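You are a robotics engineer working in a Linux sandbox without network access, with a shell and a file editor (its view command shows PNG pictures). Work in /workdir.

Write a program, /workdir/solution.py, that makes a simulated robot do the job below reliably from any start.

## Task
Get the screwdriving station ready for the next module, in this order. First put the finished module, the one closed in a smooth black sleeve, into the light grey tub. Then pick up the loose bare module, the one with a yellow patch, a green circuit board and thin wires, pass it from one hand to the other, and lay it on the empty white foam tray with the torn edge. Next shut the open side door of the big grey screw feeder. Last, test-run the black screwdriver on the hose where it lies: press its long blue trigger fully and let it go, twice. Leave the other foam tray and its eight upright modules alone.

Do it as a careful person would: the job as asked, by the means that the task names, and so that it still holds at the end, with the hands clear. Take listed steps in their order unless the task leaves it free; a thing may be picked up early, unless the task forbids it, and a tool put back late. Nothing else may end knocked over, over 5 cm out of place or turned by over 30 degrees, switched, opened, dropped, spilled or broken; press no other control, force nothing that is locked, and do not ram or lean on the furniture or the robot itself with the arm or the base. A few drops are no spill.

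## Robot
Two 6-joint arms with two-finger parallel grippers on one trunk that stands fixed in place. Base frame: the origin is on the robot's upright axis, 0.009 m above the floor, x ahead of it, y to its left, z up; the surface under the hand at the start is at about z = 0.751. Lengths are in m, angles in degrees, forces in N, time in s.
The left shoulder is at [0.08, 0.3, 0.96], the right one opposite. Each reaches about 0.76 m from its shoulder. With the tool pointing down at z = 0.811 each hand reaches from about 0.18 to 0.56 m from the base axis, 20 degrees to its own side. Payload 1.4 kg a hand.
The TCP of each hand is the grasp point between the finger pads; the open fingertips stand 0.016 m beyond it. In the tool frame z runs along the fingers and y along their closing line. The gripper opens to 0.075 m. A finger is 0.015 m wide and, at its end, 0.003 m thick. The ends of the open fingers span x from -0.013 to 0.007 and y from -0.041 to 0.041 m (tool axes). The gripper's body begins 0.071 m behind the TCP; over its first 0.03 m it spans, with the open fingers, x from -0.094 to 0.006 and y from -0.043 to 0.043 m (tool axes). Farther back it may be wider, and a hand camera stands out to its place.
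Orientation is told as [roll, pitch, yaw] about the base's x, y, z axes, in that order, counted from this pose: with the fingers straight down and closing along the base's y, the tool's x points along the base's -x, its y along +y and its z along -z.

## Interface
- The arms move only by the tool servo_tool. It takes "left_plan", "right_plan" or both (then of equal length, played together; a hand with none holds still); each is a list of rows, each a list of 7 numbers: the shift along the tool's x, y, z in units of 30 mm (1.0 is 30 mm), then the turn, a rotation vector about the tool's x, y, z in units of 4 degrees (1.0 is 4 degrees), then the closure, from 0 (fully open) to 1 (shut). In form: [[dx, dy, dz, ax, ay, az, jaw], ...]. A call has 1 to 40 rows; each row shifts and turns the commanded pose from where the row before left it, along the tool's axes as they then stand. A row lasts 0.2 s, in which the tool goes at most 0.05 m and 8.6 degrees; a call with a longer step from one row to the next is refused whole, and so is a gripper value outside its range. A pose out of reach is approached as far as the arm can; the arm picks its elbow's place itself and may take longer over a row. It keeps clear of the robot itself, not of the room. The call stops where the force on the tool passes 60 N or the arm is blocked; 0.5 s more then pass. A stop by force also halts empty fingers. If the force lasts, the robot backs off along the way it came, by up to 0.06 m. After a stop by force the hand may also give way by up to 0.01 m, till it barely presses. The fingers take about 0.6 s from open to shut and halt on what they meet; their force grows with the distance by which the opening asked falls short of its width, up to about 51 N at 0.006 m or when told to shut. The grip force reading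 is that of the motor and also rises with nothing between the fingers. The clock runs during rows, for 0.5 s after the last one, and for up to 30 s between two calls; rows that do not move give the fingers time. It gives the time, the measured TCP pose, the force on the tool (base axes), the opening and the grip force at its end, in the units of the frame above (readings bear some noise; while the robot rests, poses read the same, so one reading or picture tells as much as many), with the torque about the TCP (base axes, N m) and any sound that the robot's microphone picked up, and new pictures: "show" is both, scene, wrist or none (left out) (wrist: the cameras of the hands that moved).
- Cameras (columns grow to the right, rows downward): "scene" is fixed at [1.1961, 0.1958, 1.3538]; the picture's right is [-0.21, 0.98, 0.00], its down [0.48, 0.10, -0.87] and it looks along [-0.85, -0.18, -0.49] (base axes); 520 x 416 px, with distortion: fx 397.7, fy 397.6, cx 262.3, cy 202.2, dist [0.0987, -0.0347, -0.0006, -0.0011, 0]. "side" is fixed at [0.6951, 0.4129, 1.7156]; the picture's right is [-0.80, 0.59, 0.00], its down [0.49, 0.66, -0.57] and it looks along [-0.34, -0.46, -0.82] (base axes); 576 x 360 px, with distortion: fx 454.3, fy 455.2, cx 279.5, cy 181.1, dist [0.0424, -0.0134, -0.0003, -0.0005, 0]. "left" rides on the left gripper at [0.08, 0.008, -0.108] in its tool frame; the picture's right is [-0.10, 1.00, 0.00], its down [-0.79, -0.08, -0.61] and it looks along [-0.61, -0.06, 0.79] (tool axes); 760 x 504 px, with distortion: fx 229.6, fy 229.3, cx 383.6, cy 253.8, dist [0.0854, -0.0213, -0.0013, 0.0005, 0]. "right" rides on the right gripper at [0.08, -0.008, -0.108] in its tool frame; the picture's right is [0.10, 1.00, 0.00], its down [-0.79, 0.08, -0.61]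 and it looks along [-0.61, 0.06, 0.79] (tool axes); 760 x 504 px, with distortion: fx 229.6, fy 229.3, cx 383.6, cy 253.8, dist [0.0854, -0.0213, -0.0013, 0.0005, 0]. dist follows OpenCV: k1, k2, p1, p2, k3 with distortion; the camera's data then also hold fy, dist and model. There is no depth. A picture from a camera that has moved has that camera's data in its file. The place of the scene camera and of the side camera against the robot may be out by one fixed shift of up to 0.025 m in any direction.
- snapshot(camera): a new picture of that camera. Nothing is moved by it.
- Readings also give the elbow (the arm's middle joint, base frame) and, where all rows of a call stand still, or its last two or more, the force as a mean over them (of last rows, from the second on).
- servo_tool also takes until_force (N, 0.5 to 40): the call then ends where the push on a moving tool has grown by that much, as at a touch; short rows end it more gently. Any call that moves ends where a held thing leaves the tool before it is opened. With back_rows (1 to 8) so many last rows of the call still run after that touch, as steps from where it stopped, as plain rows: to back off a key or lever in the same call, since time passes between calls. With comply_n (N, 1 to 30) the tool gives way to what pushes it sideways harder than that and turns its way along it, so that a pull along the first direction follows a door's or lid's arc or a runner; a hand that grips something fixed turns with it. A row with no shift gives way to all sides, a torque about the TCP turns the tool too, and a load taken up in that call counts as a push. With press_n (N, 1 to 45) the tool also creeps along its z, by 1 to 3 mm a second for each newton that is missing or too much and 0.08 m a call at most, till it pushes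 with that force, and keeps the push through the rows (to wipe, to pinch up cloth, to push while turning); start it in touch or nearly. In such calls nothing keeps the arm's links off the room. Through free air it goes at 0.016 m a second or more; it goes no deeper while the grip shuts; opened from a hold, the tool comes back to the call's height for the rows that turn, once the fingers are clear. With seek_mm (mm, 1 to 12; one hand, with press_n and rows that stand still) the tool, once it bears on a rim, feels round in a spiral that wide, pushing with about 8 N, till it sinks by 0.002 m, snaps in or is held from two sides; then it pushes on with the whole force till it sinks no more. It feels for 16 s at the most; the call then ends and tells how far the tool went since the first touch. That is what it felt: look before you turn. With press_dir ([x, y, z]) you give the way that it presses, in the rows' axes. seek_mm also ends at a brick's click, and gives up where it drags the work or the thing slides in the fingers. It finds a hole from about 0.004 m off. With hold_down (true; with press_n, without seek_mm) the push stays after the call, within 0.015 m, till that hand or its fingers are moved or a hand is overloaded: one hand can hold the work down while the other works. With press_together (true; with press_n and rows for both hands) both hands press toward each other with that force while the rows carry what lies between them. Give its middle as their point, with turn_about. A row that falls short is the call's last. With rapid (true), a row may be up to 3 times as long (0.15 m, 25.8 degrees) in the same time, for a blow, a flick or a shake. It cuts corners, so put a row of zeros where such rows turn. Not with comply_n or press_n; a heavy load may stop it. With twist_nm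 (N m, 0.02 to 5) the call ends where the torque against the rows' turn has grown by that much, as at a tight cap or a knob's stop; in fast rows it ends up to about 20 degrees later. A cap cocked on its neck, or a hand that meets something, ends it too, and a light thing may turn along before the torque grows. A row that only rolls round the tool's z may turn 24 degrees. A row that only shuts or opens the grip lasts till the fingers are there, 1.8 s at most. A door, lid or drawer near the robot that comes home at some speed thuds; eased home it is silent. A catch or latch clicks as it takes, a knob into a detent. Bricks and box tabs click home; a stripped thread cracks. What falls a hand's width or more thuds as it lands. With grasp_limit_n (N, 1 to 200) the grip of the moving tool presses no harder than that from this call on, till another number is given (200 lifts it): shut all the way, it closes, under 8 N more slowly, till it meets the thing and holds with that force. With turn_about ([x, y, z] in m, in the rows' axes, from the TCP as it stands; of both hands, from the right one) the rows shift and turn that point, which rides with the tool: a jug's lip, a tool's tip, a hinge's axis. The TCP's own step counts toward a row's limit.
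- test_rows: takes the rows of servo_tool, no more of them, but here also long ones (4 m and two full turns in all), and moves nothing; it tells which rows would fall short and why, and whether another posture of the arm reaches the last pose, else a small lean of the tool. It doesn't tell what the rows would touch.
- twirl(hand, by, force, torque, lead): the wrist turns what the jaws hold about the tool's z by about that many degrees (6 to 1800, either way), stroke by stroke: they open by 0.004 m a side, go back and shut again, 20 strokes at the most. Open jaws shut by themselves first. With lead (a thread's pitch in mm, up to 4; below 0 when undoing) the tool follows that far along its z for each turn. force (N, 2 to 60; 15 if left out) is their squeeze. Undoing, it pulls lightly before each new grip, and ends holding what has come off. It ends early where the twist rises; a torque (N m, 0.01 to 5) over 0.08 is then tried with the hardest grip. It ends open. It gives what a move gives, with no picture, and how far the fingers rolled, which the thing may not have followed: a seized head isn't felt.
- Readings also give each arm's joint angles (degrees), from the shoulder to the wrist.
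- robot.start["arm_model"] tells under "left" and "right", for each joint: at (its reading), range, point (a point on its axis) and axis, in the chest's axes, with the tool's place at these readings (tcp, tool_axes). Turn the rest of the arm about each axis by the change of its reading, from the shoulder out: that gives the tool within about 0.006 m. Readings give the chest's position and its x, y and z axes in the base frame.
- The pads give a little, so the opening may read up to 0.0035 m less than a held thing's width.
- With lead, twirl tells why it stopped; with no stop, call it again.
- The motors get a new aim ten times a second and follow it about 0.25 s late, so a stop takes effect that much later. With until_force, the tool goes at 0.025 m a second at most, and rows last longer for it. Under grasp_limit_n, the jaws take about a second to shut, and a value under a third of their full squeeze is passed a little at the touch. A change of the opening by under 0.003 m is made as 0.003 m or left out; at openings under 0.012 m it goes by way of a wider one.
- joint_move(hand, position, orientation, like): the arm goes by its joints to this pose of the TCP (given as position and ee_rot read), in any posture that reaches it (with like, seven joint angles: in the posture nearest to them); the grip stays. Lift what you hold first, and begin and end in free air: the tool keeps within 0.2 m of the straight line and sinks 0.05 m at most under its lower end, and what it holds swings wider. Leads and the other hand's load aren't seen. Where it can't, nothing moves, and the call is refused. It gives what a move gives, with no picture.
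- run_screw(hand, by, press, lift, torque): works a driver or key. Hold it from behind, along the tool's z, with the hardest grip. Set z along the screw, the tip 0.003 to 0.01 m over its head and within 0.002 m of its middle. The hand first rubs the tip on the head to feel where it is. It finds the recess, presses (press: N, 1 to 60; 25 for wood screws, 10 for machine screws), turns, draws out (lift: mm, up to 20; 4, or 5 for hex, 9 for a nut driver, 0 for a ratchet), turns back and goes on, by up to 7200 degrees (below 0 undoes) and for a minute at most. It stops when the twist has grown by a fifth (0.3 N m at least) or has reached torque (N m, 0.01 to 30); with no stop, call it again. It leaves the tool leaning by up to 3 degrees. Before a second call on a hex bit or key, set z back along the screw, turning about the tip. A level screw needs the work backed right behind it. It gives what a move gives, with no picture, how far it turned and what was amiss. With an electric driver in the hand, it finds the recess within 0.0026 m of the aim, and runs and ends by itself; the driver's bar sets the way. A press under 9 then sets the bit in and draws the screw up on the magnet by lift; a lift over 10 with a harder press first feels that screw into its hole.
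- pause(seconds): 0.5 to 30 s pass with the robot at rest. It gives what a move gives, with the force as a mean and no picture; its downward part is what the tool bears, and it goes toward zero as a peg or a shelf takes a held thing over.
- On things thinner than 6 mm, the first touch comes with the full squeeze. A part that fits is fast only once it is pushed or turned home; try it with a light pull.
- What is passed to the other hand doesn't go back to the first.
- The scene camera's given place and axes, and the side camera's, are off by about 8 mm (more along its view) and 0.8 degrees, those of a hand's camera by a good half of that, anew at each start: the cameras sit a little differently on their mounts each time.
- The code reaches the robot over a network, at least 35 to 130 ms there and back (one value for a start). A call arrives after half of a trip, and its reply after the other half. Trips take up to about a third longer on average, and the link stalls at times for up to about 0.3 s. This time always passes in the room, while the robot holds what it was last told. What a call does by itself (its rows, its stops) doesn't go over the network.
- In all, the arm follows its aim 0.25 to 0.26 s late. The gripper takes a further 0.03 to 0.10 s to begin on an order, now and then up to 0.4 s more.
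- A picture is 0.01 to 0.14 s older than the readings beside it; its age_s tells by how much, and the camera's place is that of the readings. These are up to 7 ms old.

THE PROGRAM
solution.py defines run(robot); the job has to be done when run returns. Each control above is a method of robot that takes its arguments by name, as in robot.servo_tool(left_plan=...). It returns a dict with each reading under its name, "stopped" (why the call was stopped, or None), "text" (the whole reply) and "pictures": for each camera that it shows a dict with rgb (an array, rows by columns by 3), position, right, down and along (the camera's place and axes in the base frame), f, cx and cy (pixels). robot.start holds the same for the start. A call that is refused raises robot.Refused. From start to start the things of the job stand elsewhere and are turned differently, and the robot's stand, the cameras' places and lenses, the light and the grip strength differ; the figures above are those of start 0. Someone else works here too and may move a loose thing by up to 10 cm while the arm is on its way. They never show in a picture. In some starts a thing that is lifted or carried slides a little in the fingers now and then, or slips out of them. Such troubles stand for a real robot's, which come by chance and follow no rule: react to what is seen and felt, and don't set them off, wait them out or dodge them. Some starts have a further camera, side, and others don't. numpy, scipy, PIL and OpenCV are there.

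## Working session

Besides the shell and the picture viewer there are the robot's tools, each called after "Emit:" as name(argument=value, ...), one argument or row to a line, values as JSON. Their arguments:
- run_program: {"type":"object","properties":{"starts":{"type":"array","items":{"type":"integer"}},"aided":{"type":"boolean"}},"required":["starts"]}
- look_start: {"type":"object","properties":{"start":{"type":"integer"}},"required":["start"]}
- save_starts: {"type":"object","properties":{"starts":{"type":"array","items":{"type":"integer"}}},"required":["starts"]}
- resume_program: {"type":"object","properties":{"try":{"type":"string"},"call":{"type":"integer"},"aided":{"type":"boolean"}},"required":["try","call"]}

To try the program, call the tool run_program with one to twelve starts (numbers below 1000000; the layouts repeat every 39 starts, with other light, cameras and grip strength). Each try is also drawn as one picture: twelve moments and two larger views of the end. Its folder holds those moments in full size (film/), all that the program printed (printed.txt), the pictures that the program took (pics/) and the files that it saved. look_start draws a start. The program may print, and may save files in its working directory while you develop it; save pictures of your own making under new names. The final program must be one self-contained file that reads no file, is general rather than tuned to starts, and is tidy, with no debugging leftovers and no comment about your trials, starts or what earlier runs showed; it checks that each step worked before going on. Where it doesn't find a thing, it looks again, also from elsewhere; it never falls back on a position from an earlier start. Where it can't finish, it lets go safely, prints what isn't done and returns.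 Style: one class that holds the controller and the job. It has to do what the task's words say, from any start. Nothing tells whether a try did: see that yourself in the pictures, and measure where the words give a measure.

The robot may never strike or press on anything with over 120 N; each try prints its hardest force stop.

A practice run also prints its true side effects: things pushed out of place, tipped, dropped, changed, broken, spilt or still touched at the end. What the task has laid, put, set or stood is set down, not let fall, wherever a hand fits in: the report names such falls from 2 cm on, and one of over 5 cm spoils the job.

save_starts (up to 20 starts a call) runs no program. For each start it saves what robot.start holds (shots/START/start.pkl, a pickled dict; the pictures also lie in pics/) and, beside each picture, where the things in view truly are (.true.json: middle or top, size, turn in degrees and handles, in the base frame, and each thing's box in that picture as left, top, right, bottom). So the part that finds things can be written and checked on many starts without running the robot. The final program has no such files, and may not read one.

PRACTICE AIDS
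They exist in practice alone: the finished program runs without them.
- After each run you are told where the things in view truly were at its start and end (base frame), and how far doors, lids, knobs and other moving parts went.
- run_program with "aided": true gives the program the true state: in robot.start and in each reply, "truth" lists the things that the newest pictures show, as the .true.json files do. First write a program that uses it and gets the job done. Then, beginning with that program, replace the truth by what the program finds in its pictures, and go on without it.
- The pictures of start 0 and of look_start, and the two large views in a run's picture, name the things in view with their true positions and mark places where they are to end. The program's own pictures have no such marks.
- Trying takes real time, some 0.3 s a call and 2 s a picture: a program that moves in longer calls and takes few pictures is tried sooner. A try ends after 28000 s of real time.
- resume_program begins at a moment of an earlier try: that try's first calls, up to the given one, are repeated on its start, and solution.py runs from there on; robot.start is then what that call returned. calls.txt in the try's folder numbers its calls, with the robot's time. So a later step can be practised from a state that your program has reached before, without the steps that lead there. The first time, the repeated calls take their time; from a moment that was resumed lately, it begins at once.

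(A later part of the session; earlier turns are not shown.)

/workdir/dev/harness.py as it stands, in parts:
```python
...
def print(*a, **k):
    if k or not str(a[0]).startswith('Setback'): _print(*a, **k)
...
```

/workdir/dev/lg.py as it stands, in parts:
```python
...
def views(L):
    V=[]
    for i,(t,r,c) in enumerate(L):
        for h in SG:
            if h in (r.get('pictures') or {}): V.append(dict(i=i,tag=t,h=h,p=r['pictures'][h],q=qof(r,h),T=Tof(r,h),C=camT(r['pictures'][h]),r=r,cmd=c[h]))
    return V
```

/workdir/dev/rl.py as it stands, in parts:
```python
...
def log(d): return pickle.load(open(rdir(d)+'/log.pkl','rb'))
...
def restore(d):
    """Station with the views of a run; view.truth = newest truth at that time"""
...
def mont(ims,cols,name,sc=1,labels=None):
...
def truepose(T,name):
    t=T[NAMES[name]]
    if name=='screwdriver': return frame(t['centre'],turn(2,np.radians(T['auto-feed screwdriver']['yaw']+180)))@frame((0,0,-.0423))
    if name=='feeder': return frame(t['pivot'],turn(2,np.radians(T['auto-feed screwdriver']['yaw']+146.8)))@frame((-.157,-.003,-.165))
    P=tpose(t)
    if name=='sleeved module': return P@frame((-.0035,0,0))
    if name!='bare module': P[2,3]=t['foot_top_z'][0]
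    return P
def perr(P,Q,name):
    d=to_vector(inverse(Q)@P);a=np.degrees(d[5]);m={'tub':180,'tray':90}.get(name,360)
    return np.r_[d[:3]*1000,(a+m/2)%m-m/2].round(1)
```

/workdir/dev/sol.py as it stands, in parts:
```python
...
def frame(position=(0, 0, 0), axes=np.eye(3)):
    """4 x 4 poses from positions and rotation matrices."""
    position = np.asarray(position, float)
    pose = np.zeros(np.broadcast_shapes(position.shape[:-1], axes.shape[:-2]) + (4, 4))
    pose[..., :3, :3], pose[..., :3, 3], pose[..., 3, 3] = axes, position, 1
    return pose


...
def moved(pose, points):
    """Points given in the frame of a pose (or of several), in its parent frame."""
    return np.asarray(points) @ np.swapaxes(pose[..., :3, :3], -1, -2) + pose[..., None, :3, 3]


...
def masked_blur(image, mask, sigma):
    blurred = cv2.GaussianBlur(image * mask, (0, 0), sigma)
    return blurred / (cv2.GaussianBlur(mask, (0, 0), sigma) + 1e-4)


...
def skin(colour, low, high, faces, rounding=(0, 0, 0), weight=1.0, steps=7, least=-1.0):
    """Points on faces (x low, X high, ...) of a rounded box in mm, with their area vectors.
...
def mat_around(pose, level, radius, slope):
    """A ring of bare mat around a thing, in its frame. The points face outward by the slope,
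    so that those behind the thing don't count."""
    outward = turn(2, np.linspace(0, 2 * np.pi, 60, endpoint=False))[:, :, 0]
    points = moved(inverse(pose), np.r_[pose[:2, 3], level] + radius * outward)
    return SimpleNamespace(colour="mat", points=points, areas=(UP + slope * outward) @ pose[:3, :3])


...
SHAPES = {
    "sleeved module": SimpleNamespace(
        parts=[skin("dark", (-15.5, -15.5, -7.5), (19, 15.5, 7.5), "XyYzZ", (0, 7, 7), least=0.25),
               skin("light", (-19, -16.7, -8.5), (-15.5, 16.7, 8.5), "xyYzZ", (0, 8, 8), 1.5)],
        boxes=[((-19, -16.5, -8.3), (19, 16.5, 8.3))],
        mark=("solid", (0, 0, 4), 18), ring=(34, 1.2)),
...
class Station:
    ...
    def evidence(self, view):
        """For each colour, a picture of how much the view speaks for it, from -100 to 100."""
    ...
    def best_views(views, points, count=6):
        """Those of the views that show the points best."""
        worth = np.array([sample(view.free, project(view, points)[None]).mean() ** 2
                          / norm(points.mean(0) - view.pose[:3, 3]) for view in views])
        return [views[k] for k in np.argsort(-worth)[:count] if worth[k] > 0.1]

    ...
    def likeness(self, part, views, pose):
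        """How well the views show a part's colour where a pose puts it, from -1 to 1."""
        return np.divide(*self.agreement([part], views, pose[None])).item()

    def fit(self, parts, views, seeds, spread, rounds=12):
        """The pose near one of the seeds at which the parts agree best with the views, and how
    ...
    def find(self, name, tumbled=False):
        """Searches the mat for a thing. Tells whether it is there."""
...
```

Emit:
run_program(
  starts=[24,25,26,27,28,30,32,35],
  aided=true,
)

```text
start 24: the program ran to its end; ended at 306 s after 149 calls; force stops 0; side effects: none; picture: runs/025_start24/film.png
truly, at the start (base frame, m): sleeved module middle [0.335, -0.152, 0.773], turned -58.0 degrees; pass tub middle [0.495, 0.119, 0.782], turned -96.0 degrees; electronics module middle [0.333, -0.017, 0.773], turned -154.0 degrees; torn foam tray middle [0.684, 0.038, 0.771], turned -58.0 degrees; separator door middle [0.61, -0.243, 0.978], turned to 33.0 degrees (shut 0.0, open 110.0); screwdriver trigger middle [0.431, -0.31, 0.807], turned to -0.0 degrees (shut 0.0, open 3.0); screwdriver direction switch middle [0.383, -0.348, 0.804], slid to -0.004 (shut -0.004, open 0.004); auto-feed screwdriver middle [0.469, -0.257, 0.786], turned -138.0 degrees; clear screw tube middle [0.492, -0.302, 0.827]; round sticker middle [0.552, 0.139, 0.764], turned -18.0 degrees; screwdriver hose bundle middle [0.514, -0.426, 0.772]; tape strip middle [0.509, 0.073, 0.764], turned -88.0 degrees; vibration dial middle [0.601, -0.346, 1.072], turned to 0.0 degrees (shut -110.0, open 110.0); feeder power switch middle [0.578, -0.418, 1.079], turned to 24.0 degrees (shut -24.0, open 24.0); module holder middle [0.461, 0.644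, 0.78], turned -85.0 degrees; reject tub middle [0.684, 0.535, 0.782], turned -84.0 degrees
truly, at the end (base frame, m): sleeved module middle [0.5, 0.115, 0.777], turned -9.0 degrees; pass tub middle [0.495, 0.119, 0.782], turned -96.0 degrees; electronics module middle [0.683, 0.054, 0.787], turned 45.0 degrees; torn foam tray middle [0.684, 0.038, 0.771], turned -58.0 degrees; separator door middle [0.606, -0.278, 0.978], turned to -0.0 degrees (shut 0.0, open 110.0); screwdriver trigger middle [0.431, -0.31, 0.807], turned to -0.0 degrees (shut 0.0, open 3.0); screwdriver direction switch middle [0.383, -0.348, 0.804], slid to -0.004 (shut -0.004, open 0.004); clear screw tube middle [0.492, -0.302, 0.827]; module holder middle [0.461, 0.644, 0.78], turned -85.0 degrees; auto-feed screwdriver middle [0.469, -0.257, 0.786], turned -138.0 degrees; screwdriver hose bundle middle [0.514, -0.426, 0.772]; feeder power switch middle [0.578, -0.418, 1.079], turned to 24.0 degrees (shut -24.0, open 24.0); vibration dial middle [0.601, -0.346, 1.072], turned to -0.0 degrees (shut -110.0, open 110.0); counter reset button middle [0.645, -0.402, 1.066], slid to -0.0 (shut 0.0, open 0.002)
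truly, parts that move: separator door turns from 0 (shut) to 110 (open) degrees: 33 at the start, -0 to 33 on the way, -0 at the end; screwdriver trigger turns from 0 (shut) to 3 (open) degrees: -0 at the start, -0 to 3.4 on the way, -0 at the end; screwdriver direction switch slides from -4 (shut) to 4 (open) mm: -4 at the start, -4 to -4 on the way, -4 at the end; vibration dial turns from -110 (shut) to 110 (open) degrees: 0 at the start, 0 to 0 on the way, -0 at the end; feeder power switch turns from -24 (shut) to 24 (open) degrees: 24 at the start, 24 to 24 on the way, 24 at the end; counter reset button slides from 0 (shut) to 2 (open) mm: -0 at the start, -0 to -0 on the way, -0 at the end; manual feed button slides from 0 (shut) to 2 (open) mm: -0 at the start, -0 to -0 on the way, -0 at the end; change bit button slides from 0 (shut) to 2 (open) mm: -0 at the start, -0 to -0 on the way, -0 at the end
The job is done.

start 25: the program ran to its end; ended at 1299 s after 414 calls; force stops 0; side effects: none; picture: runs/025_start25/film.png
truly, at the start (base frame, m): sleeved module middle [0.35, -0.199, 0.762], turned -64.0 degrees; pass tub middle [0.472, -0.097, 0.769], turned 161.0 degrees; electronics module middle [0.344, -0.075, 0.762], turned 161.0 degrees; torn foam tray middle [0.631, -0.158, 0.76], turned -98.0 degrees; separator door middle [0.616, -0.315, 0.967], turned to 40.0 degrees (shut 0.0, open 110.0); screwdriver trigger middle [0.427, -0.367, 0.796], turned to -0.0 degrees (shut 0.0, open 3.0); auto-feed screwdriver middle [0.471, -0.319, 0.775], turned -144.0 degrees; clear screw tube middle [0.488, -0.367, 0.816]; screwdriver direction switch middle [0.375, -0.4, 0.793], slid to -0.004 (shut -0.004, open 0.004);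 screwdriver hose bundle middle [0.495, -0.484, 0.761]; vibration dial middle [0.591, -0.423, 1.061], turned to 0.0 degrees (shut -110.0, open 110.0); feeder power switch middle [0.56, -0.492, 1.068], turned to 24.0 degrees (shut -24.0, open 24.0); screw feeder middle [0.693, -0.476, 0.903], turned -177.0 degrees; round sticker middle [0.599, 0.064, 0.753], turned -24.0 degrees; manual feed button middle [0.724, -0.349, 0.811], slid to -0.0 (shut 0.0, open 0.002); counter reset button middle [0.629, -0.484, 1.055], slid to -0.0 (shut 0.0, open 0.002)
truly, at the end (base frame, m): sleeved module middle [0.182, -0.148, 0.762], turned 124.0 degrees; pass tub middle [0.472, -0.097, 0.769], turned 161.0 degrees; electronics module middle [0.344, -0.075, 0.762], turned 161.0 degrees; torn foam tray middle [0.631, -0.158, 0.76], turned -98.0 degrees; separator door middle [0.616, -0.315, 0.967], turned to 40.0 degrees (shut 0.0, open 110.0); screwdriver trigger middle [0.427, -0.367, 0.796], turned to -0.0 degrees (shut 0.0, open 3.0); screwdriver direction switch middle [0.375, -0.4, 0.793], slid to -0.004 (shut -0.004, open 0.004); clear screw tube middle [0.488, -0.367, 0.816]; auto-feed screwdriver middle [0.471, -0.319, 0.775], turned -144.0 degrees; screwdriver hose bundle middle [0.495, -0.484, 0.761]; feeder power switch middle [0.56, -0.492, 1.068], turned to 24.0 degrees (shut -24.0, open 24.0); vibration dial middle [0.591, -0.423, 1.061], turned to 0.0 degrees (shut -110.0, open 110.0); module holder middle [0.566, 0.576, 0.767], turned -91.0 degrees; counter reset button middle [0.629, -0.484, 1.055], slid to -0.0 (shut 0.0, open 0.002)
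truly, parts that move: separator door turns from 0 (shut) to 110 (open) degrees: 40 at the start, 40 to 40 on the way, 40 at the end; screwdriver trigger turns from 0 (shut) to 3 (open) degrees: -0 at the start, -0 to -0 on the way, -0 at the end; screwdriver direction switch slides from -4 (shut) to 4 (open) mm: -4 at the start, -4 to -4 on the way, -4 at the end; vibration dial turns from -110 (shut) to 110 (open) degrees: 0 at the start, 0 to 0 on the way, 0 at the end; feeder power switch turns from -24 (shut) to 24 (open) degrees: 24 at the start, 24 to 24 on the way, 24 at the end; manual feed button slides from 0 (shut) to 2 (open) mm: -0 at the start, -0 to -0 on the way, -0 at the end; counter reset button slides from 0 (shut) to 2 (open) mm: -0 at the start, -0 to -0 on the way, -0 at the end; change bit button slides from 0 (shut) to 2 (open) mm: -0 at the start, -0 to -0 on the way, -0 at the end
Not done: put the sleeved module into the tub; pass the bare module over and lay it on the tray; shut the feeder's door; test-run the screwdriver twice

start 26: the program ran to its end; ended at 274 s after 131 calls; force stops 0; side effects: none; picture: runs/025_start26/film.png
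truly, at the start (base frame, m): sleeved module middle [0.361, -0.068, 0.763], turned -59.0 degrees; pass tub middle [0.464, 0.275, 0.771], turned 92.0 degrees; electronics module middle [0.428, 0.141, 0.763], turned -45.0 degrees; torn foam tray middle [0.692, 0.097, 0.761], turned -69.0 degrees; separator door middle [0.641, -0.153, 0.968], turned to 48.1 degrees (shut 0.0, open 110.0); screwdriver trigger middle [0.452, -0.228, 0.797], turned to -0.0 degrees (shut 0.0, open 3.0); screwdriver direction switch middle [0.403, -0.265, 0.794], slid to -0.004 (shut -0.004, open 0.004); auto-feed screwdriver middle [0.492, -0.177, 0.776], turned -139.0 degrees; clear screw tube middle [0.513, -0.223, 0.817]; tape strip middle [0.541, 0.151, 0.754], turned -90.0 degrees; round sticker middle [0.587, 0.216, 0.754], turned -19.0 degrees; screwdriver hose bundle middle [0.541, -0.335, 0.762]; feeder power switch middle [0.595, -0.341, 1.069], turned to 24.0 degrees (shut -24.0, open 24.0); vibration dial middle [0.62, -0.27, 1.062], turned to 0.0 degrees (shut -110.0, open 110.0); counter reset button middle [0.663, -0.327, 1.056], slid to -0.0 (shut 0.0, open 0.002); screw feeder middle [0.726, -0.314, 0.904], turned -173.0 degrees
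truly, at the end (base frame, m): sleeved module middle [0.466, 0.281, 0.767], turned 1.0 degrees; pass tub middle [0.464, 0.281, 0.771], turned 92.0 degrees; electronics module middle [0.708, 0.106, 0.777], turned -14.0 degrees; torn foam tray middle [0.692, 0.097, 0.761], turned -69.0 degrees; separator door middle [0.628, -0.203, 0.968], turned to -0.0 degrees (shut 0.0, open 110.0); screwdriver trigger middle [0.452, -0.228, 0.797], turned to -0.0 degrees (shut 0.0, open 3.0); screwdriver direction switch middle [0.403, -0.265, 0.794], slid to -0.004 (shut -0.004, open 0.004); screwdriver hose bundle middle [0.541, -0.335, 0.762]; feeder power switch middle [0.595, -0.341, 1.069], turned to 24.0 degrees (shut -24.0, open 24.0); clear screw tube middle [0.513, -0.223, 0.817]; auto-feed screwdriver middle [0.492, -0.177, 0.776], turned -139.0 degrees
truly, parts that move: separator door turns from 0 (shut) to 110 (open) degrees: 48.1 at the start, -0 to 48.1 on the way, -0 at the end; screwdriver trigger turns from 0 (shut) to 3 (open) degrees: -0 at the start, -0 to 3.4 on the way, -0 at the end; screwdriver direction switch slides from -4 (shut) to 4 (open) mm: -4 at the start, -4 to -4 on the way, -4 at the end; feeder power switch turns from -24 (shut) to 24 (open) degrees: 24 at the start, 24 to 24 on the way, 24 at the end; vibration dial turns from -110 (shut) to 110 (open) degrees: 0 at the start, 0 to 0 on the way, -0 at the end; counter reset button slides from 0 (shut) to 2 (open) mm: -0 at the start, -0 to -0 on the way, -0 at the end; manual feed button slides from 0 (shut) to 2 (open) mm: -0 at the start, -0 to -0 on the way, -0 at the end; change bit button slides from 0 (shut) to 2 (open) mm: -0 at the start, -0 to -0 on the way, -0 at the end
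The job is done.

start 27: the program ran to its end; ended at 288 s after 141 calls; force stops 0; side effects: none; picture: runs/025_start27/film.png
truly, at the start (base frame, m): sleeved module middle [0.347, -0.108, 0.776], turned -60.0 degrees; pass tub middle [0.358, 0.245, 0.786], turned -121.0 degrees; electronics module middle [0.262, -0.023, 0.777], turned -93.0 degrees; torn foam tray middle [0.626, -0.049, 0.775], turned -94.0 degrees; separator door middle [0.621, -0.206, 0.982], turned to 40.0 degrees (shut 0.0, open 110.0); screwdriver trigger middle [0.435, -0.271, 0.811], turned to -0.0 degrees (shut 0.0, open 3.0); screwdriver direction switch middle [0.386, -0.307, 0.808], slid to -0.004 (shut -0.004, open 0.004); auto-feed screwdriver middle [0.476, -0.22, 0.79], turned -140.0 degrees; clear screw tube middle [0.496, -0.267, 0.831]; screwdriver hose bundle middle [0.5, -0.383, 0.775]; round sticker middle [0.579, 0.171, 0.768], turned -20.0 degrees; tape strip middle [0.532, 0.107, 0.768], turned -91.0 degrees; feeder power switch middle [0.577, -0.386, 1.083], turned to 24.0 degrees (shut -24.0, open 24.0); vibration dial middle [0.603, -0.316, 1.076], turned to 0.0 degrees (shut -110.0, open 110.0); screw feeder middle [0.708, -0.362, 0.918], turned -174.0 degrees; module holder middle [0.513, 0.68, 0.784], turned -87.0 degrees
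truly, at the end (base frame, m): sleeved module middle [0.361, 0.241, 0.781], turned -40.0 degrees; pass tub middle [0.357, 0.243, 0.786], turned -121.0 degrees; electronics module middle [0.64, -0.048, 0.791], turned -34.0 degrees; torn foam tray middle [0.626, -0.049, 0.775], turned -94.0 degrees; separator door middle [0.612, -0.249, 0.982], turned to 0.0 degrees (shut 0.0, open 110.0); screwdriver trigger middle [0.435, -0.271, 0.811], turned to -0.0 degrees (shut 0.0, open 3.0); screwdriver direction switch middle [0.386, -0.307, 0.808], slid to -0.004 (shut -0.004, open 0.004); screwdriver hose bundle middle [0.5, -0.383, 0.775]; clear screw tube middle [0.496, -0.267, 0.831]; feeder power switch middle [0.577, -0.386, 1.083], turned to 24.0 degrees (shut -24.0, open 24.0); auto-feed screwdriver middle [0.476, -0.22, 0.79], turned -140.0 degrees; module holder middle [0.513, 0.68, 0.784], turned -87.0 degrees; vibration dial middle [0.603, -0.316, 1.076], turned to -0.0 degrees (shut -110.0, open 110.0)
truly, parts that move: separator door turns from 0 (shut) to 110 (open) degrees: 40 at the start, 0 to 40 on the way, 0 at the end; screwdriver trigger turns from 0 (shut) to 3 (open) degrees: -0 at the start, -0 to 3.4 on the way, -0 at the end; screwdriver direction switch slides from -4 (shut) to 4 (open) mm: -4 at the start, -4 to -4 on the way, -4 at the end; feeder power switch turns from -24 (shut) to 24 (open) degrees: 24 at the start, 24 to 24 on the way, 24 at the end; vibration dial turns from -110 (shut) to 110 (open) degrees: 0 at the start, 0 to 0 on the way, -0 at the end; manual feed button slides from 0 (shut) to 2 (open) mm: -0 at the start, -0 to -0 on the way, -0 at the end; counter reset button slides from 0 (shut) to 2 (open) mm: -0 at the start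, -0 to -0 on the way, -0 at the end; change bit button slides from 0 (shut) to 2 (open) mm: -0 at the start, -0 to -0 on the way, -0 at the end
The job is done.

start 28: the program ran to its end; ended at 335 s after 161 calls; force stops 0; side effects: none; picture: runs/025_start28/film.png
truly, at the start (base frame, m): sleeved module middle [0.414, -0.055, 0.762], turned -62.0 degrees; pass tub middle [0.393, 0.165, 0.771], turned -50.0 degrees; electronics module middle [0.384, 0.035, 0.762], turned 168.0 degrees; torn foam tray middle [0.694, -0.004, 0.76], turned -96.0 degrees; separator door middle [0.682, -0.164, 0.967], turned to 36.4 degrees (shut 0.0, open 110.0); screwdriver trigger middle [0.497, -0.22, 0.796], turned to -0.0 degrees (shut 0.0, open 3.0); screwdriver direction switch middle [0.446, -0.254, 0.793], slid to -0.004 (shut -0.004, open 0.004); clear screw tube middle [0.558, -0.218, 0.816]; auto-feed screwdriver middle [0.54, -0.171, 0.775], turned -142.0 degrees; screwdriver hose bundle middle [0.568, -0.332, 0.761]; tape strip middle [0.605, 0.155, 0.754], turned -93.0 degrees; round sticker middle [0.653, 0.217, 0.754], turned -22.0 degrees; feeder power switch middle [0.635, -0.34, 1.068], turned to 24.0 degrees (shut -24.0, open 24.0); vibration dial middle [0.663, -0.27, 1.062], turned to 0.0 degrees (shut -110.0, open 110.0); counter reset button middle [0.703, -0.329, 1.055], slid to -0.0 (shut 0.0, open 0.002); screw feeder middle [0.767, -0.319, 0.903], turned -175.0 degrees
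truly, at the end (base frame, m): sleeved module middle [0.396, 0.169, 0.766], turned 41.0 degrees; pass tub middle [0.393, 0.165, 0.771], turned -50.0 degrees; electronics module middle [0.707, -0.001, 0.776], turned -25.0 degrees; torn foam tray middle [0.694, -0.004, 0.76], turned -96.0 degrees; separator door middle [0.674, -0.203, 0.967], turned to 0.0 degrees (shut 0.0, open 110.0); screwdriver trigger middle [0.497, -0.22, 0.796], turned to -0.0 degrees (shut 0.0, open 3.0); screwdriver direction switch middle [0.446, -0.254, 0.793], slid to -0.004 (shut -0.004, open 0.004); screwdriver hose bundle middle [0.568, -0.332, 0.761]
truly, parts that move: separator door turns from 0 (shut) to 110 (open) degrees: 36.4 at the start, 0 to 36.4 on the way, 0 at the end; screwdriver trigger turns from 0 (shut) to 3 (open) degrees: -0 at the start, -0 to 3.4 on the way, -0 at the end; screwdriver direction switch slides from -4 (shut) to 4 (open) mm: -4 at the start, -4 to -4 on the way, -4 at the end; feeder power switch turns from -24 (shut) to 24 (open) degrees: 24 at the start, 24 to 24 on the way, 24 at the end; vibration dial turns from -110 (shut) to 110 (open) degrees: 0 at the start, 0 to 0 on the way, -0 at the end; counter reset button slides from 0 (shut) to 2 (open) mm: -0 at the start, -0 to -0 on the way, -0 at the end; manual feed button slides from 0 (shut) to 2 (open) mm: -0 at the start, -0 to -0 on the way, -0 at the end; change bit button slides from 0 (shut) to 2 (open) mm: -0 at the start, -0 to -0 on the way, -0 at the end
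The job is done.

start 30: the program ran to its end; ended at 1017 s after 333 calls; force stops 0; side effects: none; picture: runs/025_start30/film.png
truly, at the start (base frame, m): sleeved module middle [0.348, -0.153, 0.76], turned -64.0 degrees; pass tub middle [0.464, -0.019, 0.768], turned 79.0 degrees; electronics module middle [0.262, -0.036, 0.761], turned -94.0 degrees; torn foam tray middle [0.628, -0.009, 0.759], turned -76.0 degrees; separator door middle [0.612, -0.271, 0.966], turned to 35.9 degrees (shut 0.0, open 110.0); screwdriver trigger middle [0.426, -0.32, 0.794], turned to -0.0 degrees (shut 0.0, open 3.0); screwdriver direction switch middle [0.374, -0.353, 0.792], slid to -0.004 (shut -0.004, open 0.004); auto-feed screwdriver middle [0.47, -0.272, 0.774], turned -144.0 degrees; clear screw tube middle [0.487, -0.32, 0.815]; screwdriver hose bundle middle [0.499, -0.435, 0.759]; round sticker middle [0.595, 0.112, 0.752], turned -24.0 degrees; tape strip middle [0.545, 0.051, 0.752], turned -94.0 degrees; vibration dial middle [0.59, -0.375, 1.06], turned to 0.0 degrees (shut -110.0, open 110.0); feeder power switch middle [0.56, -0.444, 1.067], turned to 24.0 degrees (shut -24.0, open 24.0); module holder middle [0.56, 0.624, 0.767], turned -91.0 degrees; counter reset button middle [0.628, -0.435, 1.053], slid to -0.0 (shut 0.0, open 0.002)
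truly, at the end (base frame, m): sleeved module middle [0.467, -0.02, 0.764], turned -9.0 degrees; pass tub middle [0.464, -0.019, 0.768], turned 79.0 degrees; electronics module middle [0.64, -0.004, 0.775], turned -33.0 degrees; torn foam tray middle [0.628, -0.009, 0.759], turned -76.0 degrees; separator door middle [0.603, -0.308, 0.966], turned to 0.0 degrees (shut 0.0, open 110.0); screwdriver trigger middle [0.426, -0.32, 0.794], turned to -0.0 degrees (shut 0.0, open 3.0); screwdriver direction switch middle [0.374, -0.353, 0.792], slid to -0.004 (shut -0.004, open 0.004); clear screw tube middle [0.487, -0.32, 0.815]; screwdriver hose bundle middle [0.499, -0.435, 0.759]; auto-feed screwdriver middle [0.47, -0.272, 0.774], turned -144.0 degrees; feeder power switch middle [0.56, -0.444, 1.067], turned to 24.0 degrees (shut -24.0, open 24.0); vibration dial middle [0.59, -0.375, 1.06], turned to -0.0 degrees (shut -110.0, open 110.0); counter reset button middle [0.628, -0.435, 1.053], slid to -0.0 (shut 0.0, open 0.002)
truly, parts that move: separator door turns from 0 (shut) to 110 (open) degrees: 35.9 at the start, 0 to 35.9 on the way, 0 at the end; screwdriver trigger turns from 0 (shut) to 3 (open) degrees: -0 at the start, -0 to 3.4 on the way, -0 at the end; screwdriver direction switch slides from -4 (shut) to 4 (open) mm: -4 at the start, -4 to -4 on the way, -4 at the end; vibration dial turns from -110 (shut) to 110 (open) degrees: 0 at the start, 0 to 0 on the way, -0 at the end; feeder power switch turns from -24 (shut) to 24 (open) degrees: 24 at the start, 24 to 24 on the way, 24 at the end; counter reset button slides from 0 (shut) to 2 (open) mm: -0 at the start, -0 to -0 on the way, -0 at the end; hopper lid turns from 0 (shut) to 108 (open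) degrees: -0 at the start, -0 to -0 on the way, -0 at the end; manual feed button slides from 0 (shut) to 2 (open) mm: -0 at the start, -0 to -0 on the way, -0 at the end
The job is done.

start 32: the program ran to its end; ended at 187 s after 90 calls; force stops 0; side effects: none; picture: runs/025_start32/film.png
truly, at the start (base frame, m): sleeved module middle [0.437, -0.132, 0.776], turned -55.0 degrees; pass tub middle [0.623, 0.204, 0.785], turned -66.0 degrees; electronics module middle [0.29, 0.077, 0.776], turned 166.0 degrees; torn foam tray middle [0.71, 0.012, 0.774], turned -80.0 degrees; separator door middle [0.716, -0.21, 0.981], turned to 33.9 degrees (shut 0.0, open 110.0); screwdriver trigger middle [0.54, -0.286, 0.81], turned to -0.0 degrees (shut 0.0, open 3.0); screwdriver direction switch middle [0.494, -0.327, 0.807], slid to -0.004 (shut -0.004, open 0.004); auto-feed screwdriver middle [0.576, -0.231, 0.789], turned -135.0 degrees; clear screw tube middle [0.6, -0.276, 0.83]; screwdriver hose bundle middle [0.606, -0.385, 0.775]; tape strip middle [0.6, 0.099, 0.768], turned -85.0 degrees; feeder power switch middle [0.692, -0.387, 1.082], turned to 24.0 degrees (shut -24.0, open 24.0); vibration dial middle [0.711, -0.314, 1.076], turned to 0.0 degrees (shut -110.0, open 110.0); module holder middle [0.525, 0.668, 0.782], turned -82.0 degrees; screw feeder middle [0.821, -0.35, 0.917], turned -168.0 degrees; counter reset button middle [0.758, -0.368, 1.069], slid to -0.0 (shut 0.0, open 0.002)
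truly, at the end (base frame, m): sleeved module middle [0.628, 0.202, 0.78], turned 30.0 degrees; pass tub middle [0.624, 0.204, 0.785], turned -66.0 degrees; electronics module middle [0.29, 0.077, 0.776], turned 166.0 degrees; torn foam tray middle [0.71, 0.012, 0.774], turned -80.0 degrees; separator door middle [0.716, -0.21, 0.981], turned to 33.9 degrees (shut 0.0, open 110.0); screwdriver trigger middle [0.54, -0.286, 0.81], turned to -0.0 degrees (shut 0.0, open 3.0); screwdriver direction switch middle [0.494, -0.327, 0.807], slid to -0.004 (shut -0.004, open 0.004)
truly, parts that move: separator door turns from 0 (shut) to 110 (open) degrees: 33.9 at the start, 33.9 to 33.9 on the way, 33.9 at the end; screwdriver trigger turns from 0 (shut) to 3 (open) degrees: -0 at the start, -0 to -0 on the way, -0 at the end; screwdriver direction switch slides from -4 (shut) to 4 (open) mm: -4 at the start, -4 to -4 on the way, -4 at the end; feeder power switch turns from -24 (shut) to 24 (open) degrees: 24 at the start, 24 to 24 on the way, 24 at the end; vibration dial turns from -110 (shut) to 110 (open) degrees: 0 at the start, 0 to 0 on the way, 0 at the end; counter reset button slides from 0 (shut) to 2 (open) mm: -0 at the start, -0 to -0 on the way, -0 at the end; manual feed button slides from 0 (shut) to 2 (open) mm: -0 at the start, -0 to -0 on the way, -0 at the end; change bit button slides from 0 (shut) to 2 (open) mm: -0 at the start, -0 to -0 on the way, -0 at the end
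Not done: pass the bare module over and lay it on the tray; shut the feeder's door; test-run the screwdriver twice

start 35: the program ran to its end; ended at 375 s after 182 calls; force stops 0; side effects: none; picture: runs/025_start35/film.png
truly, at the start (base frame, m): sleeved module middle [0.534, -0.003, 0.767], turned -18.0 degrees; pass tub middle [0.387, 0.362, 0.775], turned -95.0 degrees; electronics module middle [0.541, 0.203, 0.768], turned -17.0 degrees; torn foam tray middle [0.762, 0.351, 0.766], turned -124.0 degrees; separator door middle [0.801, 0.111, 0.973], turned to 40.0 degrees (shut 0.0, open 110.0); screwdriver trigger middle [0.709, -0.063, 0.801], turned to -0.0 degrees (shut 0.0, open 3.0); tape strip middle [0.523, 0.28, 0.759], turned -48.0 degrees; round sticker middle [0.514, 0.359, 0.759], turned 22.0 degrees; screwdriver direction switch middle [0.697, -0.123, 0.799], slid to -0.004 (shut -0.004, open 0.004); auto-feed screwdriver middle [0.705, 0.003, 0.781], turned -98.0 degrees
truly, at the end (base frame, m): sleeved module middle [0.392, 0.359, 0.771], turned -10.0 degrees; pass tub middle [0.388, 0.362, 0.775], turned -95.0 degrees; electronics module middle [0.773, 0.354, 0.782], turned 7.0 degrees; torn foam tray middle [0.762, 0.351, 0.766], turned -124.0 degrees; separator door middle [0.823, 0.074, 0.973], turned to -0.0 degrees (shut 0.0, open 110.0); screwdriver trigger middle [0.709, -0.063, 0.801], turned to -0.0 degrees (shut 0.0, open 3.0); module holder middle [0.119, 0.687, 0.775], turned -45.0 degrees; reject tub middle [0.36, 0.748, 0.775], turned -44.0 degrees; round sticker middle [0.514, 0.359, 0.759], turned 22.0 degrees; test button middle [0.196, 0.863, 0.82], slid to -0.0 (shut 0.0, open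 0.002); tape strip middle [0.523, 0.28, 0.759], turned -48.0 degrees
truly, parts that move: separator door turns from 0 (shut) to 110 (open) degrees: 40 at the start, -0 to 40 on the way, -0 at the end; screwdriver trigger turns from 0 (shut) to 3 (open) degrees: -0 at the start, -0 to 2.3 on the way, -0 at the end; screwdriver direction switch slides from -4 (shut) to 4 (open) mm: -4 at the start, -4 to -4 on the way, -4 at the end; manual feed button slides from 0 (shut) to 2 (open) mm: -0 at the start, -0 to -0 on the way, -0 at the end; change bit button slides from 0 (shut) to 2 (open) mm: -0 at the start, -0 to -0 on the way, -0 at the end; vibration dial turns from -110 (shut) to 110 (open) degrees: 0 at the start, 0 to 0 on the way, -0 at the end; hopper lid turns from 0 (shut) to 108 (open) degrees: -0 at the start, -0 to -0 on the way, -0 at the end; counter reset button slides from 0 (shut) to 2 (open) mm: -0 at the start, -0 to -0 on the way, -0 at the end
The job is done.
```

```bash
cd /workdir/dev; python3 rev.py '025*' | cut -c1-330; head -60 ../runs/025_start25/say.txt | grep -v cand | cut -c1-100 | tr '\n' ';'
```

```text
== 025_start24
   c.sleev 0.83/0; grip 34,2,34; c.tub 0.84/5; h.sleev 0.45; c.bare 0.44/2; holding 0.61,0.73; in hand 0.87,0.82; c.tray 0.85/2; h.bare 0.67; door 35/1.03,-3/1.08; c.screw 0.91/4
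   83:lay_down>travel r F16 | 99:attempt>shut_door l F17 | 101:attempt>shut_door ['click']
== 025_start25
   c.sleev -0.64/26,0.58/0,0.75/0,0.54/2,0.76/0,0.76/1,0.77/1; h.sleev -1,-1,-1,-1,-1,-1,-1,-1; grip 33
   43 v17 t83:!! the tub is nowhere to be seen None
   72 v27 t178:!! the tub is nowhere to be seen None
   102 v37 t269:!! the tub is nowhere to be seen None
   132 v47 t364:!! the tub is nowhere to be seen None
   174 v61 t506:!! the sleeved module is not where it was None
   193 v66 t564:!! the tub is nowhere to be seen None
   229 v80 t660:[229 v80 t660] nudge_toward sleeved module right
   245 v83 t696:[245 v83 t696] nudge_toward sleeved module right
   265 v86 t743:[265 v86 t743] nudge_toward sleeved module right
   274 v87 t765:!! the sleeved module is nowhere to be seen None
   298 v97 t865:!! the sleeved module is nowhere to be seen None
   324 v109 t963:[324 v109 t963] nudge_toward sleeved module right
   219:locate>look_at l F16 | 237:stow_sleeved_module>nudge_toward>slide l STOP None | 272:stow_sleeved_module>nudge_toward>slide l STOP None | 274:stow_sleeved_module>nudge_toward>slide l STOP None | 328:nudge_toward>reach_down>slide l STOP stopped in row 1 (left hand): the arm was blocked  | 347:stow_sleeved_module>nudge_towar
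== 025_start26
   c.sleev 0.86/1; grip 34,2,34; c.tub 0.81/3; h.sleev 0.51; c.bare 0.35/4; holding 0.47,0.65; in hand 0.91,0.89; c.tray 0.87/2; h.bare 0.56; door 46/0.95,1/1.01; c.screw 0.92/3
   53:lay_down>set_fingers>hold_still pass tub moved 6 | 107:attempt>shut_door ['click'] | 108:attempt>shut_door l F17
== 025_start27
   c.sleev 0.83/0; grip 32,2,35; c.tub 0.88/2; h.sleev 0.7; c.bare 0.69/2; holding 0.47,0.55; in hand 0.87,0.84; c.tray 0.9/3; h.bare 0.76; door 35/0.96,-4/0.96; c.screw 0.91/3
   107:attempt>shut_door ['click']
== 025_start28
   c.sleev 0.83/0; grip 34,2,36; c.tub 0.85/5; h.sleev 0.6; c.bare 0.36/2; holding 0.7,0.63,0.64,0.76; in hand 0.91,0.92,0.92,0.85; c.tray 0.88/5; h.bare 0.7; door 35/1.07,-3/1.21; c.screw 0.9/1
   71 v22 t145:!! the other hand can't get at the module None
   108:locate>look_at l F17 | 121:attempt>shut_door ['click']
== 025_start30
   h.sleev -1,0.22; c.sleev 0.87/1; grip 34,2,35; c.tub 0.84/2; c.bare 0.46/6; holding 0.94,0.91; in hand 0.93,0.92; c.tray 0.87/10; h.bare 0.63; door 33/0.88,-4/0.00,-2/0.88; c.screw 0.89/2
   34 v14 t42:!! the tray is nowhere to be seen None
   64 v24 t148:!! the tray is nowhere to be seen None
   101 v37 t257:!! the tub is nowhere to be seen None
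   130 v46 t362:!! the tub is nowhere to be seen None
   172 v60 t501:!! the sleeved module is nowhere to be seen None
   202 v70 t671:!! the tray is nowhere to be seen None
   123:locate>look_around r STOP None | 298:attempt>shut_door ['click']
== 025_start32
   c.sleev 0.82/1; grip 32; c.tub 0.84/3; h.sleev 0.35; c.bare 0.42/5
   71 v23 t138:!! the fingers didn't get around the bare module None
   76 v24 t151:!! the left hand didn't get where it was going None
   78 v24 t157:!! the left hand didn't get where it was going None
   81 v24 t164:!! the left hand didn't get where it was going None
   83 v24 t169:!! the left hand didn't get where it was going None
   86 v24 t177:!! the left hand didn't get where it was going None
   74:pick>reach_down>slide l STOP None | 75:pick>reach_down>slide l STOP None | 77:pick>reach_down>travel l STOP None | 80:pick>reach_down>travel l STOP None | 82:pick>reach_down>travel l STOP None | 85:pick>reach_down>travel l STOP None | 87:pick>reach_down>travel l STOP None
== 025_start35
   c.sleev 0.85/0; grip 33,21,2,38; c.tub 0.79/6; h.sleev 0.57; c.bare 0.95/0,0.89/2,0.52/3; h.bare -1,-1,0.76; holding 0.63,0.63; in hand 0.89,0.82; c.tray 0.88/9; door 39/1.01,-1/1.05; c.screw 0.92/4
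   61 v22 t120:[61 v22 t120] nudge_toward bare module right
   131:locate>look_at l F17 | 142:attempt>shut_door ['click'] | 170:attempt>test_screwdriver>slide r F16
[34 v14 t44] locate screwdriver;[34 v14 t44] locate feeder;[34 v14 t44] locate tray;[43 v17 t83] locate tub;  !! the tub is nowhere to be seen None;[72 v27 t178] locate screwdriver;[72 v27 t178] locate feeder;[72 v27 t178] locate tray;[72 v27 t178] locate tub;  !! the tub is nowhere to be seen None;[102 v37 t269] locate screwdriver;[102 v37 t269] locate feeder;[102 v37 t269] locate tray;[102 v37 t269] locate tub;  !! the tub is nowhere to be seen None;[132 v47 t364] locate screwdriver;[132 v47 t364] locate feeder;[132 v47 t364] locate tray;[132 v47 t364] locate tub;  !! the tub is nowhere to be seen None;[162 v57 t460] locate screwdriver;[162 v57 t460] locate feeder;[162 v57 t460] locate tray;[162 v57 t460] locate tub;[174 v61 t506] locate sleeved module;[174 v61 t506] locate bare module;[174 v61 t506] locate sleeved module;[174 v61 t506] pick right;   confirm sleeved module -0.64 25.5 -0.71;  !! the sleeved module is not where it was None;[176 v62 t525] locate sleeved module;   in holder sleeved module -1.0;   in holder sleeved module -1.0;
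```

```bash
cd /workdir/dev; python3 - <<'EOF'
from rl import *
ims=[]
for d in ('025_start25','025_start30'):
    st=restore(d);V=st.views[:17];T=V[-1].truth
    print(d,'bench',st.bench,{k:perr(st.things[k],truepose(st.truth,k),k) for k in ('tub','tray','screwdriver')}, len(st.matches))
    st.views=V;st.trace=lambda *a:print(*a);st.moved_at=dict.fromkeys(SHAPES,0)
    for k in ('tub','tray','sleeved module','bare module'): st.things.pop(k,None)
    st.find('tray');st.find('tub')
    for k in ('tray','tub'):
        P=truepose(st.truth,k);P[2,3]=st.bench;sh=SHAPES[k];near=st.best_views(V,moved(P,sh.parts[0].points))
        P,s=st.fit(sh.parts,near,P[None],(.004,.004,0,0,0,.06))
        print(k,'true',P[:2,3],round(s,2),[round(st.likeness(p,near,P),2) for p in sh.parts],'ring',round(st.likeness(mat_around(P,st.bench,sh.ring[0]/1000,sh.ring[1]),near,P),2))
    v=near[0];ims+=[v.rgb,np.uint8(st.evidence(v)['solid']*1.27+127)]
mont(ims,2,'o',.85)
EOF
```

```text
025_start25 bench 0.7558180657703204 {'tub': array([-154.5,    5.4,    1.1,  -80. ]), 'tray': array([ -39.4, -134.9,    2.1,  -29.6]), 'screwdriver': array([ 2.6, -0.2,  1.4,  0.7])} 853
cand tray [ 0.634 -0.152] 0.78 0.77 0.13
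cand tray [ 0.482 -0.106] 0.77 0.61 0.89
cand tub [ 0.622 -0.142] 0.75 0.87 -0.0
cand tub [ 0.864 -0.12 ] 0.48 0.07 -0.24
tray true [ 0.6332 -0.1595] 0.94 [0.94] ring 0.04
tub true [ 0.4725 -0.1007] 0.89 [0.99, 0.39] ring 1.0
025_start30 bench 0.7474904596090343 {'tub': array([-0.2, -4.7, -4.4, -0.4]), 'tray': array([-1.5,  9.3, -4.3, -0.6]), 'screwdriver': array([ 3.4, -2.4, -4.2,  0.3])} 580
cand tray [ 0.634 -0.004] 0.91 0.96 0.62
cand tray [ 0.478 -0.02 ] 0.81 0.62 0.79
cand tub [ 0.462 -0.018] 0.86 0.87 1.21
cand tub [0.622 0.   ] 0.86 0.94 0.24
tray true [ 0.6362 -0.0061] 0.95 [0.95] ring 0.22
tub true [ 0.4671 -0.019 ] 0.88 [0.96, 0.32] ring 0.99
```

View /workdir/v/o.png

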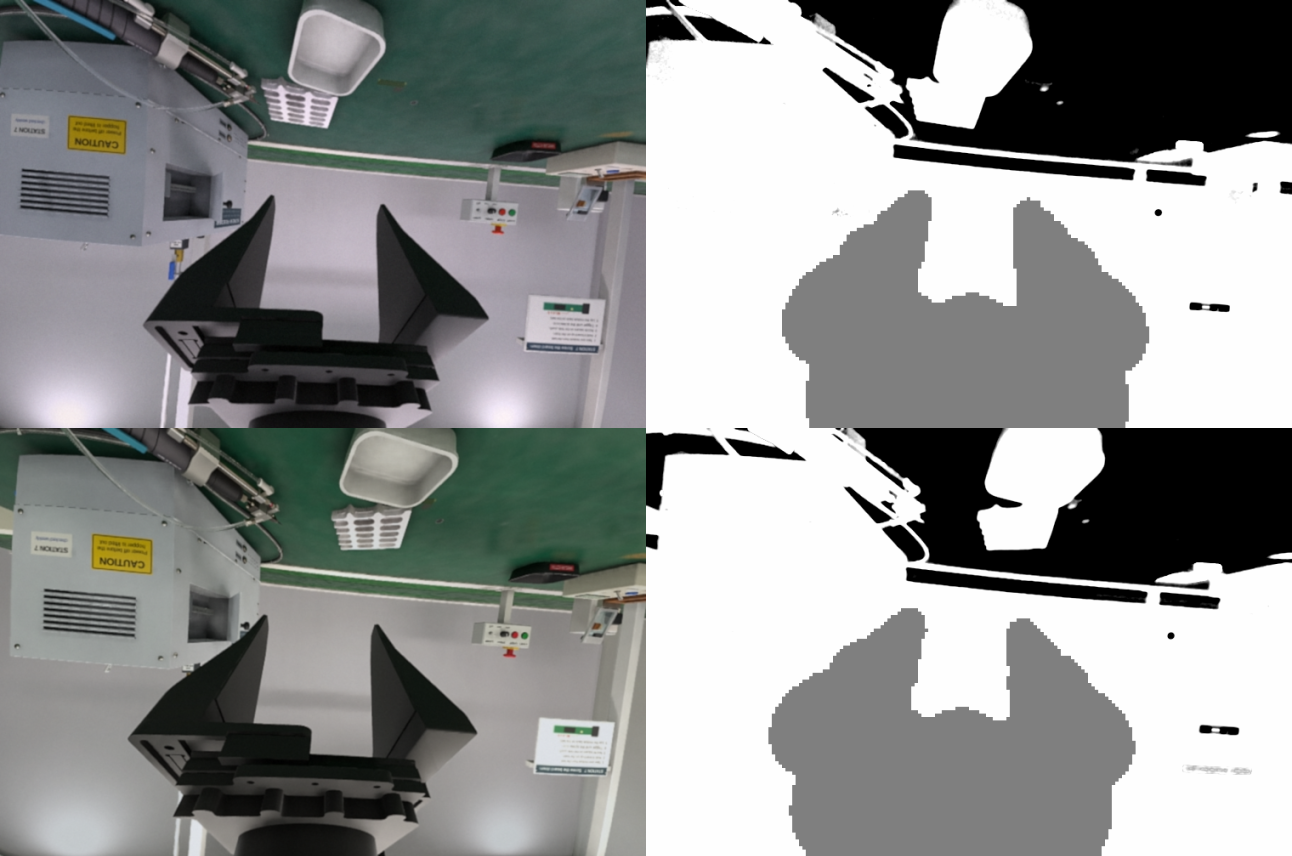

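```bash
cd /workdir/dev; cat mer.py; python3 - <<'EOF'
import glob,os,re
R={}
for D in sorted(glob.glob('/workdir/runs/*')):
    if os.path.exists(D+'/state.pkl') and int(os.path.basename(D)[:3])>=11: R[int(D.split('start')[1])]=os.path.basename(D)
open('all.txt','w').write(' '.join(R[k] for k in sorted(R)));print(sorted(R))
EOF
cat > t1.py <<'EOF'
from rl import *
import sol
def slotted(st,v):
    rgb=cv2.GaussianBlur(v.rgb.astype(np.float32),(0,0),.7);shade=np.log(rgb.sum(2)+18)
    e=st.evidence(v);inner=cv2.erode(np.float32(e['solid']>0),np.ones((3,3)))
    fine=abs(shade-masked_blur(shade,inner,4))
    e['s']=np.int8(np.clip(masked_blur(fine,inner,4)*inner*500,0,127))
for d in sys.argv[1:]:
    st=restore(d);V=st.views=st.views[:14];T=V[-1].truth;o=[]
    top=skin('s',(-50,-50,14),(50,50,14),'Z',steps=10)
    for k in ('tray','tub','feeder'):
        P=truepose({**st.truth,**T},k);P[2,3]=st.bench
        if k=='feeder':P=P@frame((.07,-.07,0))
        near=st.best_views(V,moved(P,top.points))
        for v in near: slotted(st,v)
        o.append('%.3f'%(st.likeness(top,near,P)/5))
    print(d[9:],*o,end=' | ',flush=True)
EOF
python3 t1.py $(cat all.txt)
```

```text
from rl import *
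for d in sys.argv[1:]:
  for D in sorted(glob.glob(f'/workdir/runs/{d}')):
    st=restore(os.path.basename(D));st.views=st.views[:14];T=st.views[-1].truth;st.things={};o=[]
    for name in ('screwdriver','feeder','tub','tray',*HOLDERS):
        C=[];st.trace=lambda *a:C.append(a);ok=st.find(name)
        c=moved(truepose(T,name),np.array([SHAPES[name].mark[1]])/1000)[0,:2]
        t=max([a[-1] for a in C if norm(a[2]-c)<.05],default=-1);f=max([a[-1] for a in C if norm(a[2]-c)>.05],default=-1)
        w=[a[2] for a in C if a[-1]==f]
        o.append('%s %.2f/%.2f'%(name[:4],t,f)+('(%s)'%min(T,key=lambda k:norm(T[k]['centre'][:2]-w[0]))[:6] if f>.5 else ''))
    print(os.path.basename(D),*o,flush=True)
[1, 2, 3, 4, 5, 7, 9, 10, 11, 12, 13, 14, 15, 16, 17, 18, 19, 21, 22, 23, 24, 25, 26, 27, 28, 29, 30, 31, 32, 35, 41, 50, 68]
1 0.109 0.047 0.024 | 2 0.113 0.039 0.031 | 3 0.106 0.041 0.025 | 4 0.136 0.054 0.021 | 5 0.135 0.057 0.021 | 7 0.107 0.041 0.021 | 9 0.100 0.059 0.025 | 10 0.132 0.043 0.023 | 11 0.135 0.060 0.020 | 12 0.114 0.048 0.021 | 13 0.126 0.047 0.024 | 14 0.137 0.024 0.020 | 15 0.116 0.045 0.027 | 16 0.096 0.045 0.024 | 17 0.151 0.034 0.021 | 18 0.117 0.053 0.020 | 19 0.113 0.051 0.024 | 21 0.100 0.045 0.024 | 22 0.080 0.054 0.023 | 23 0.143 0.057 0.027 | 24 0.145 0.050 0.023 | 25 0.156 0.055 0.020 | 26 0.129 0.072 0.030 | 27 0.128 0.036 0.023 | 28 0.157 0.038 0.033 | 29 0.142 0.049 0.022 | 30 0.114 0.045 0.017 | 31 0.159 0.065 0.022 | 32 0.141 0.066 0.023 | 35 0.124 0.046 0.024 | 41 0.109 0.034 0.021 | 50 0.127 0.064 0.020 | 68 0.161 0.052 0.022 | 
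```

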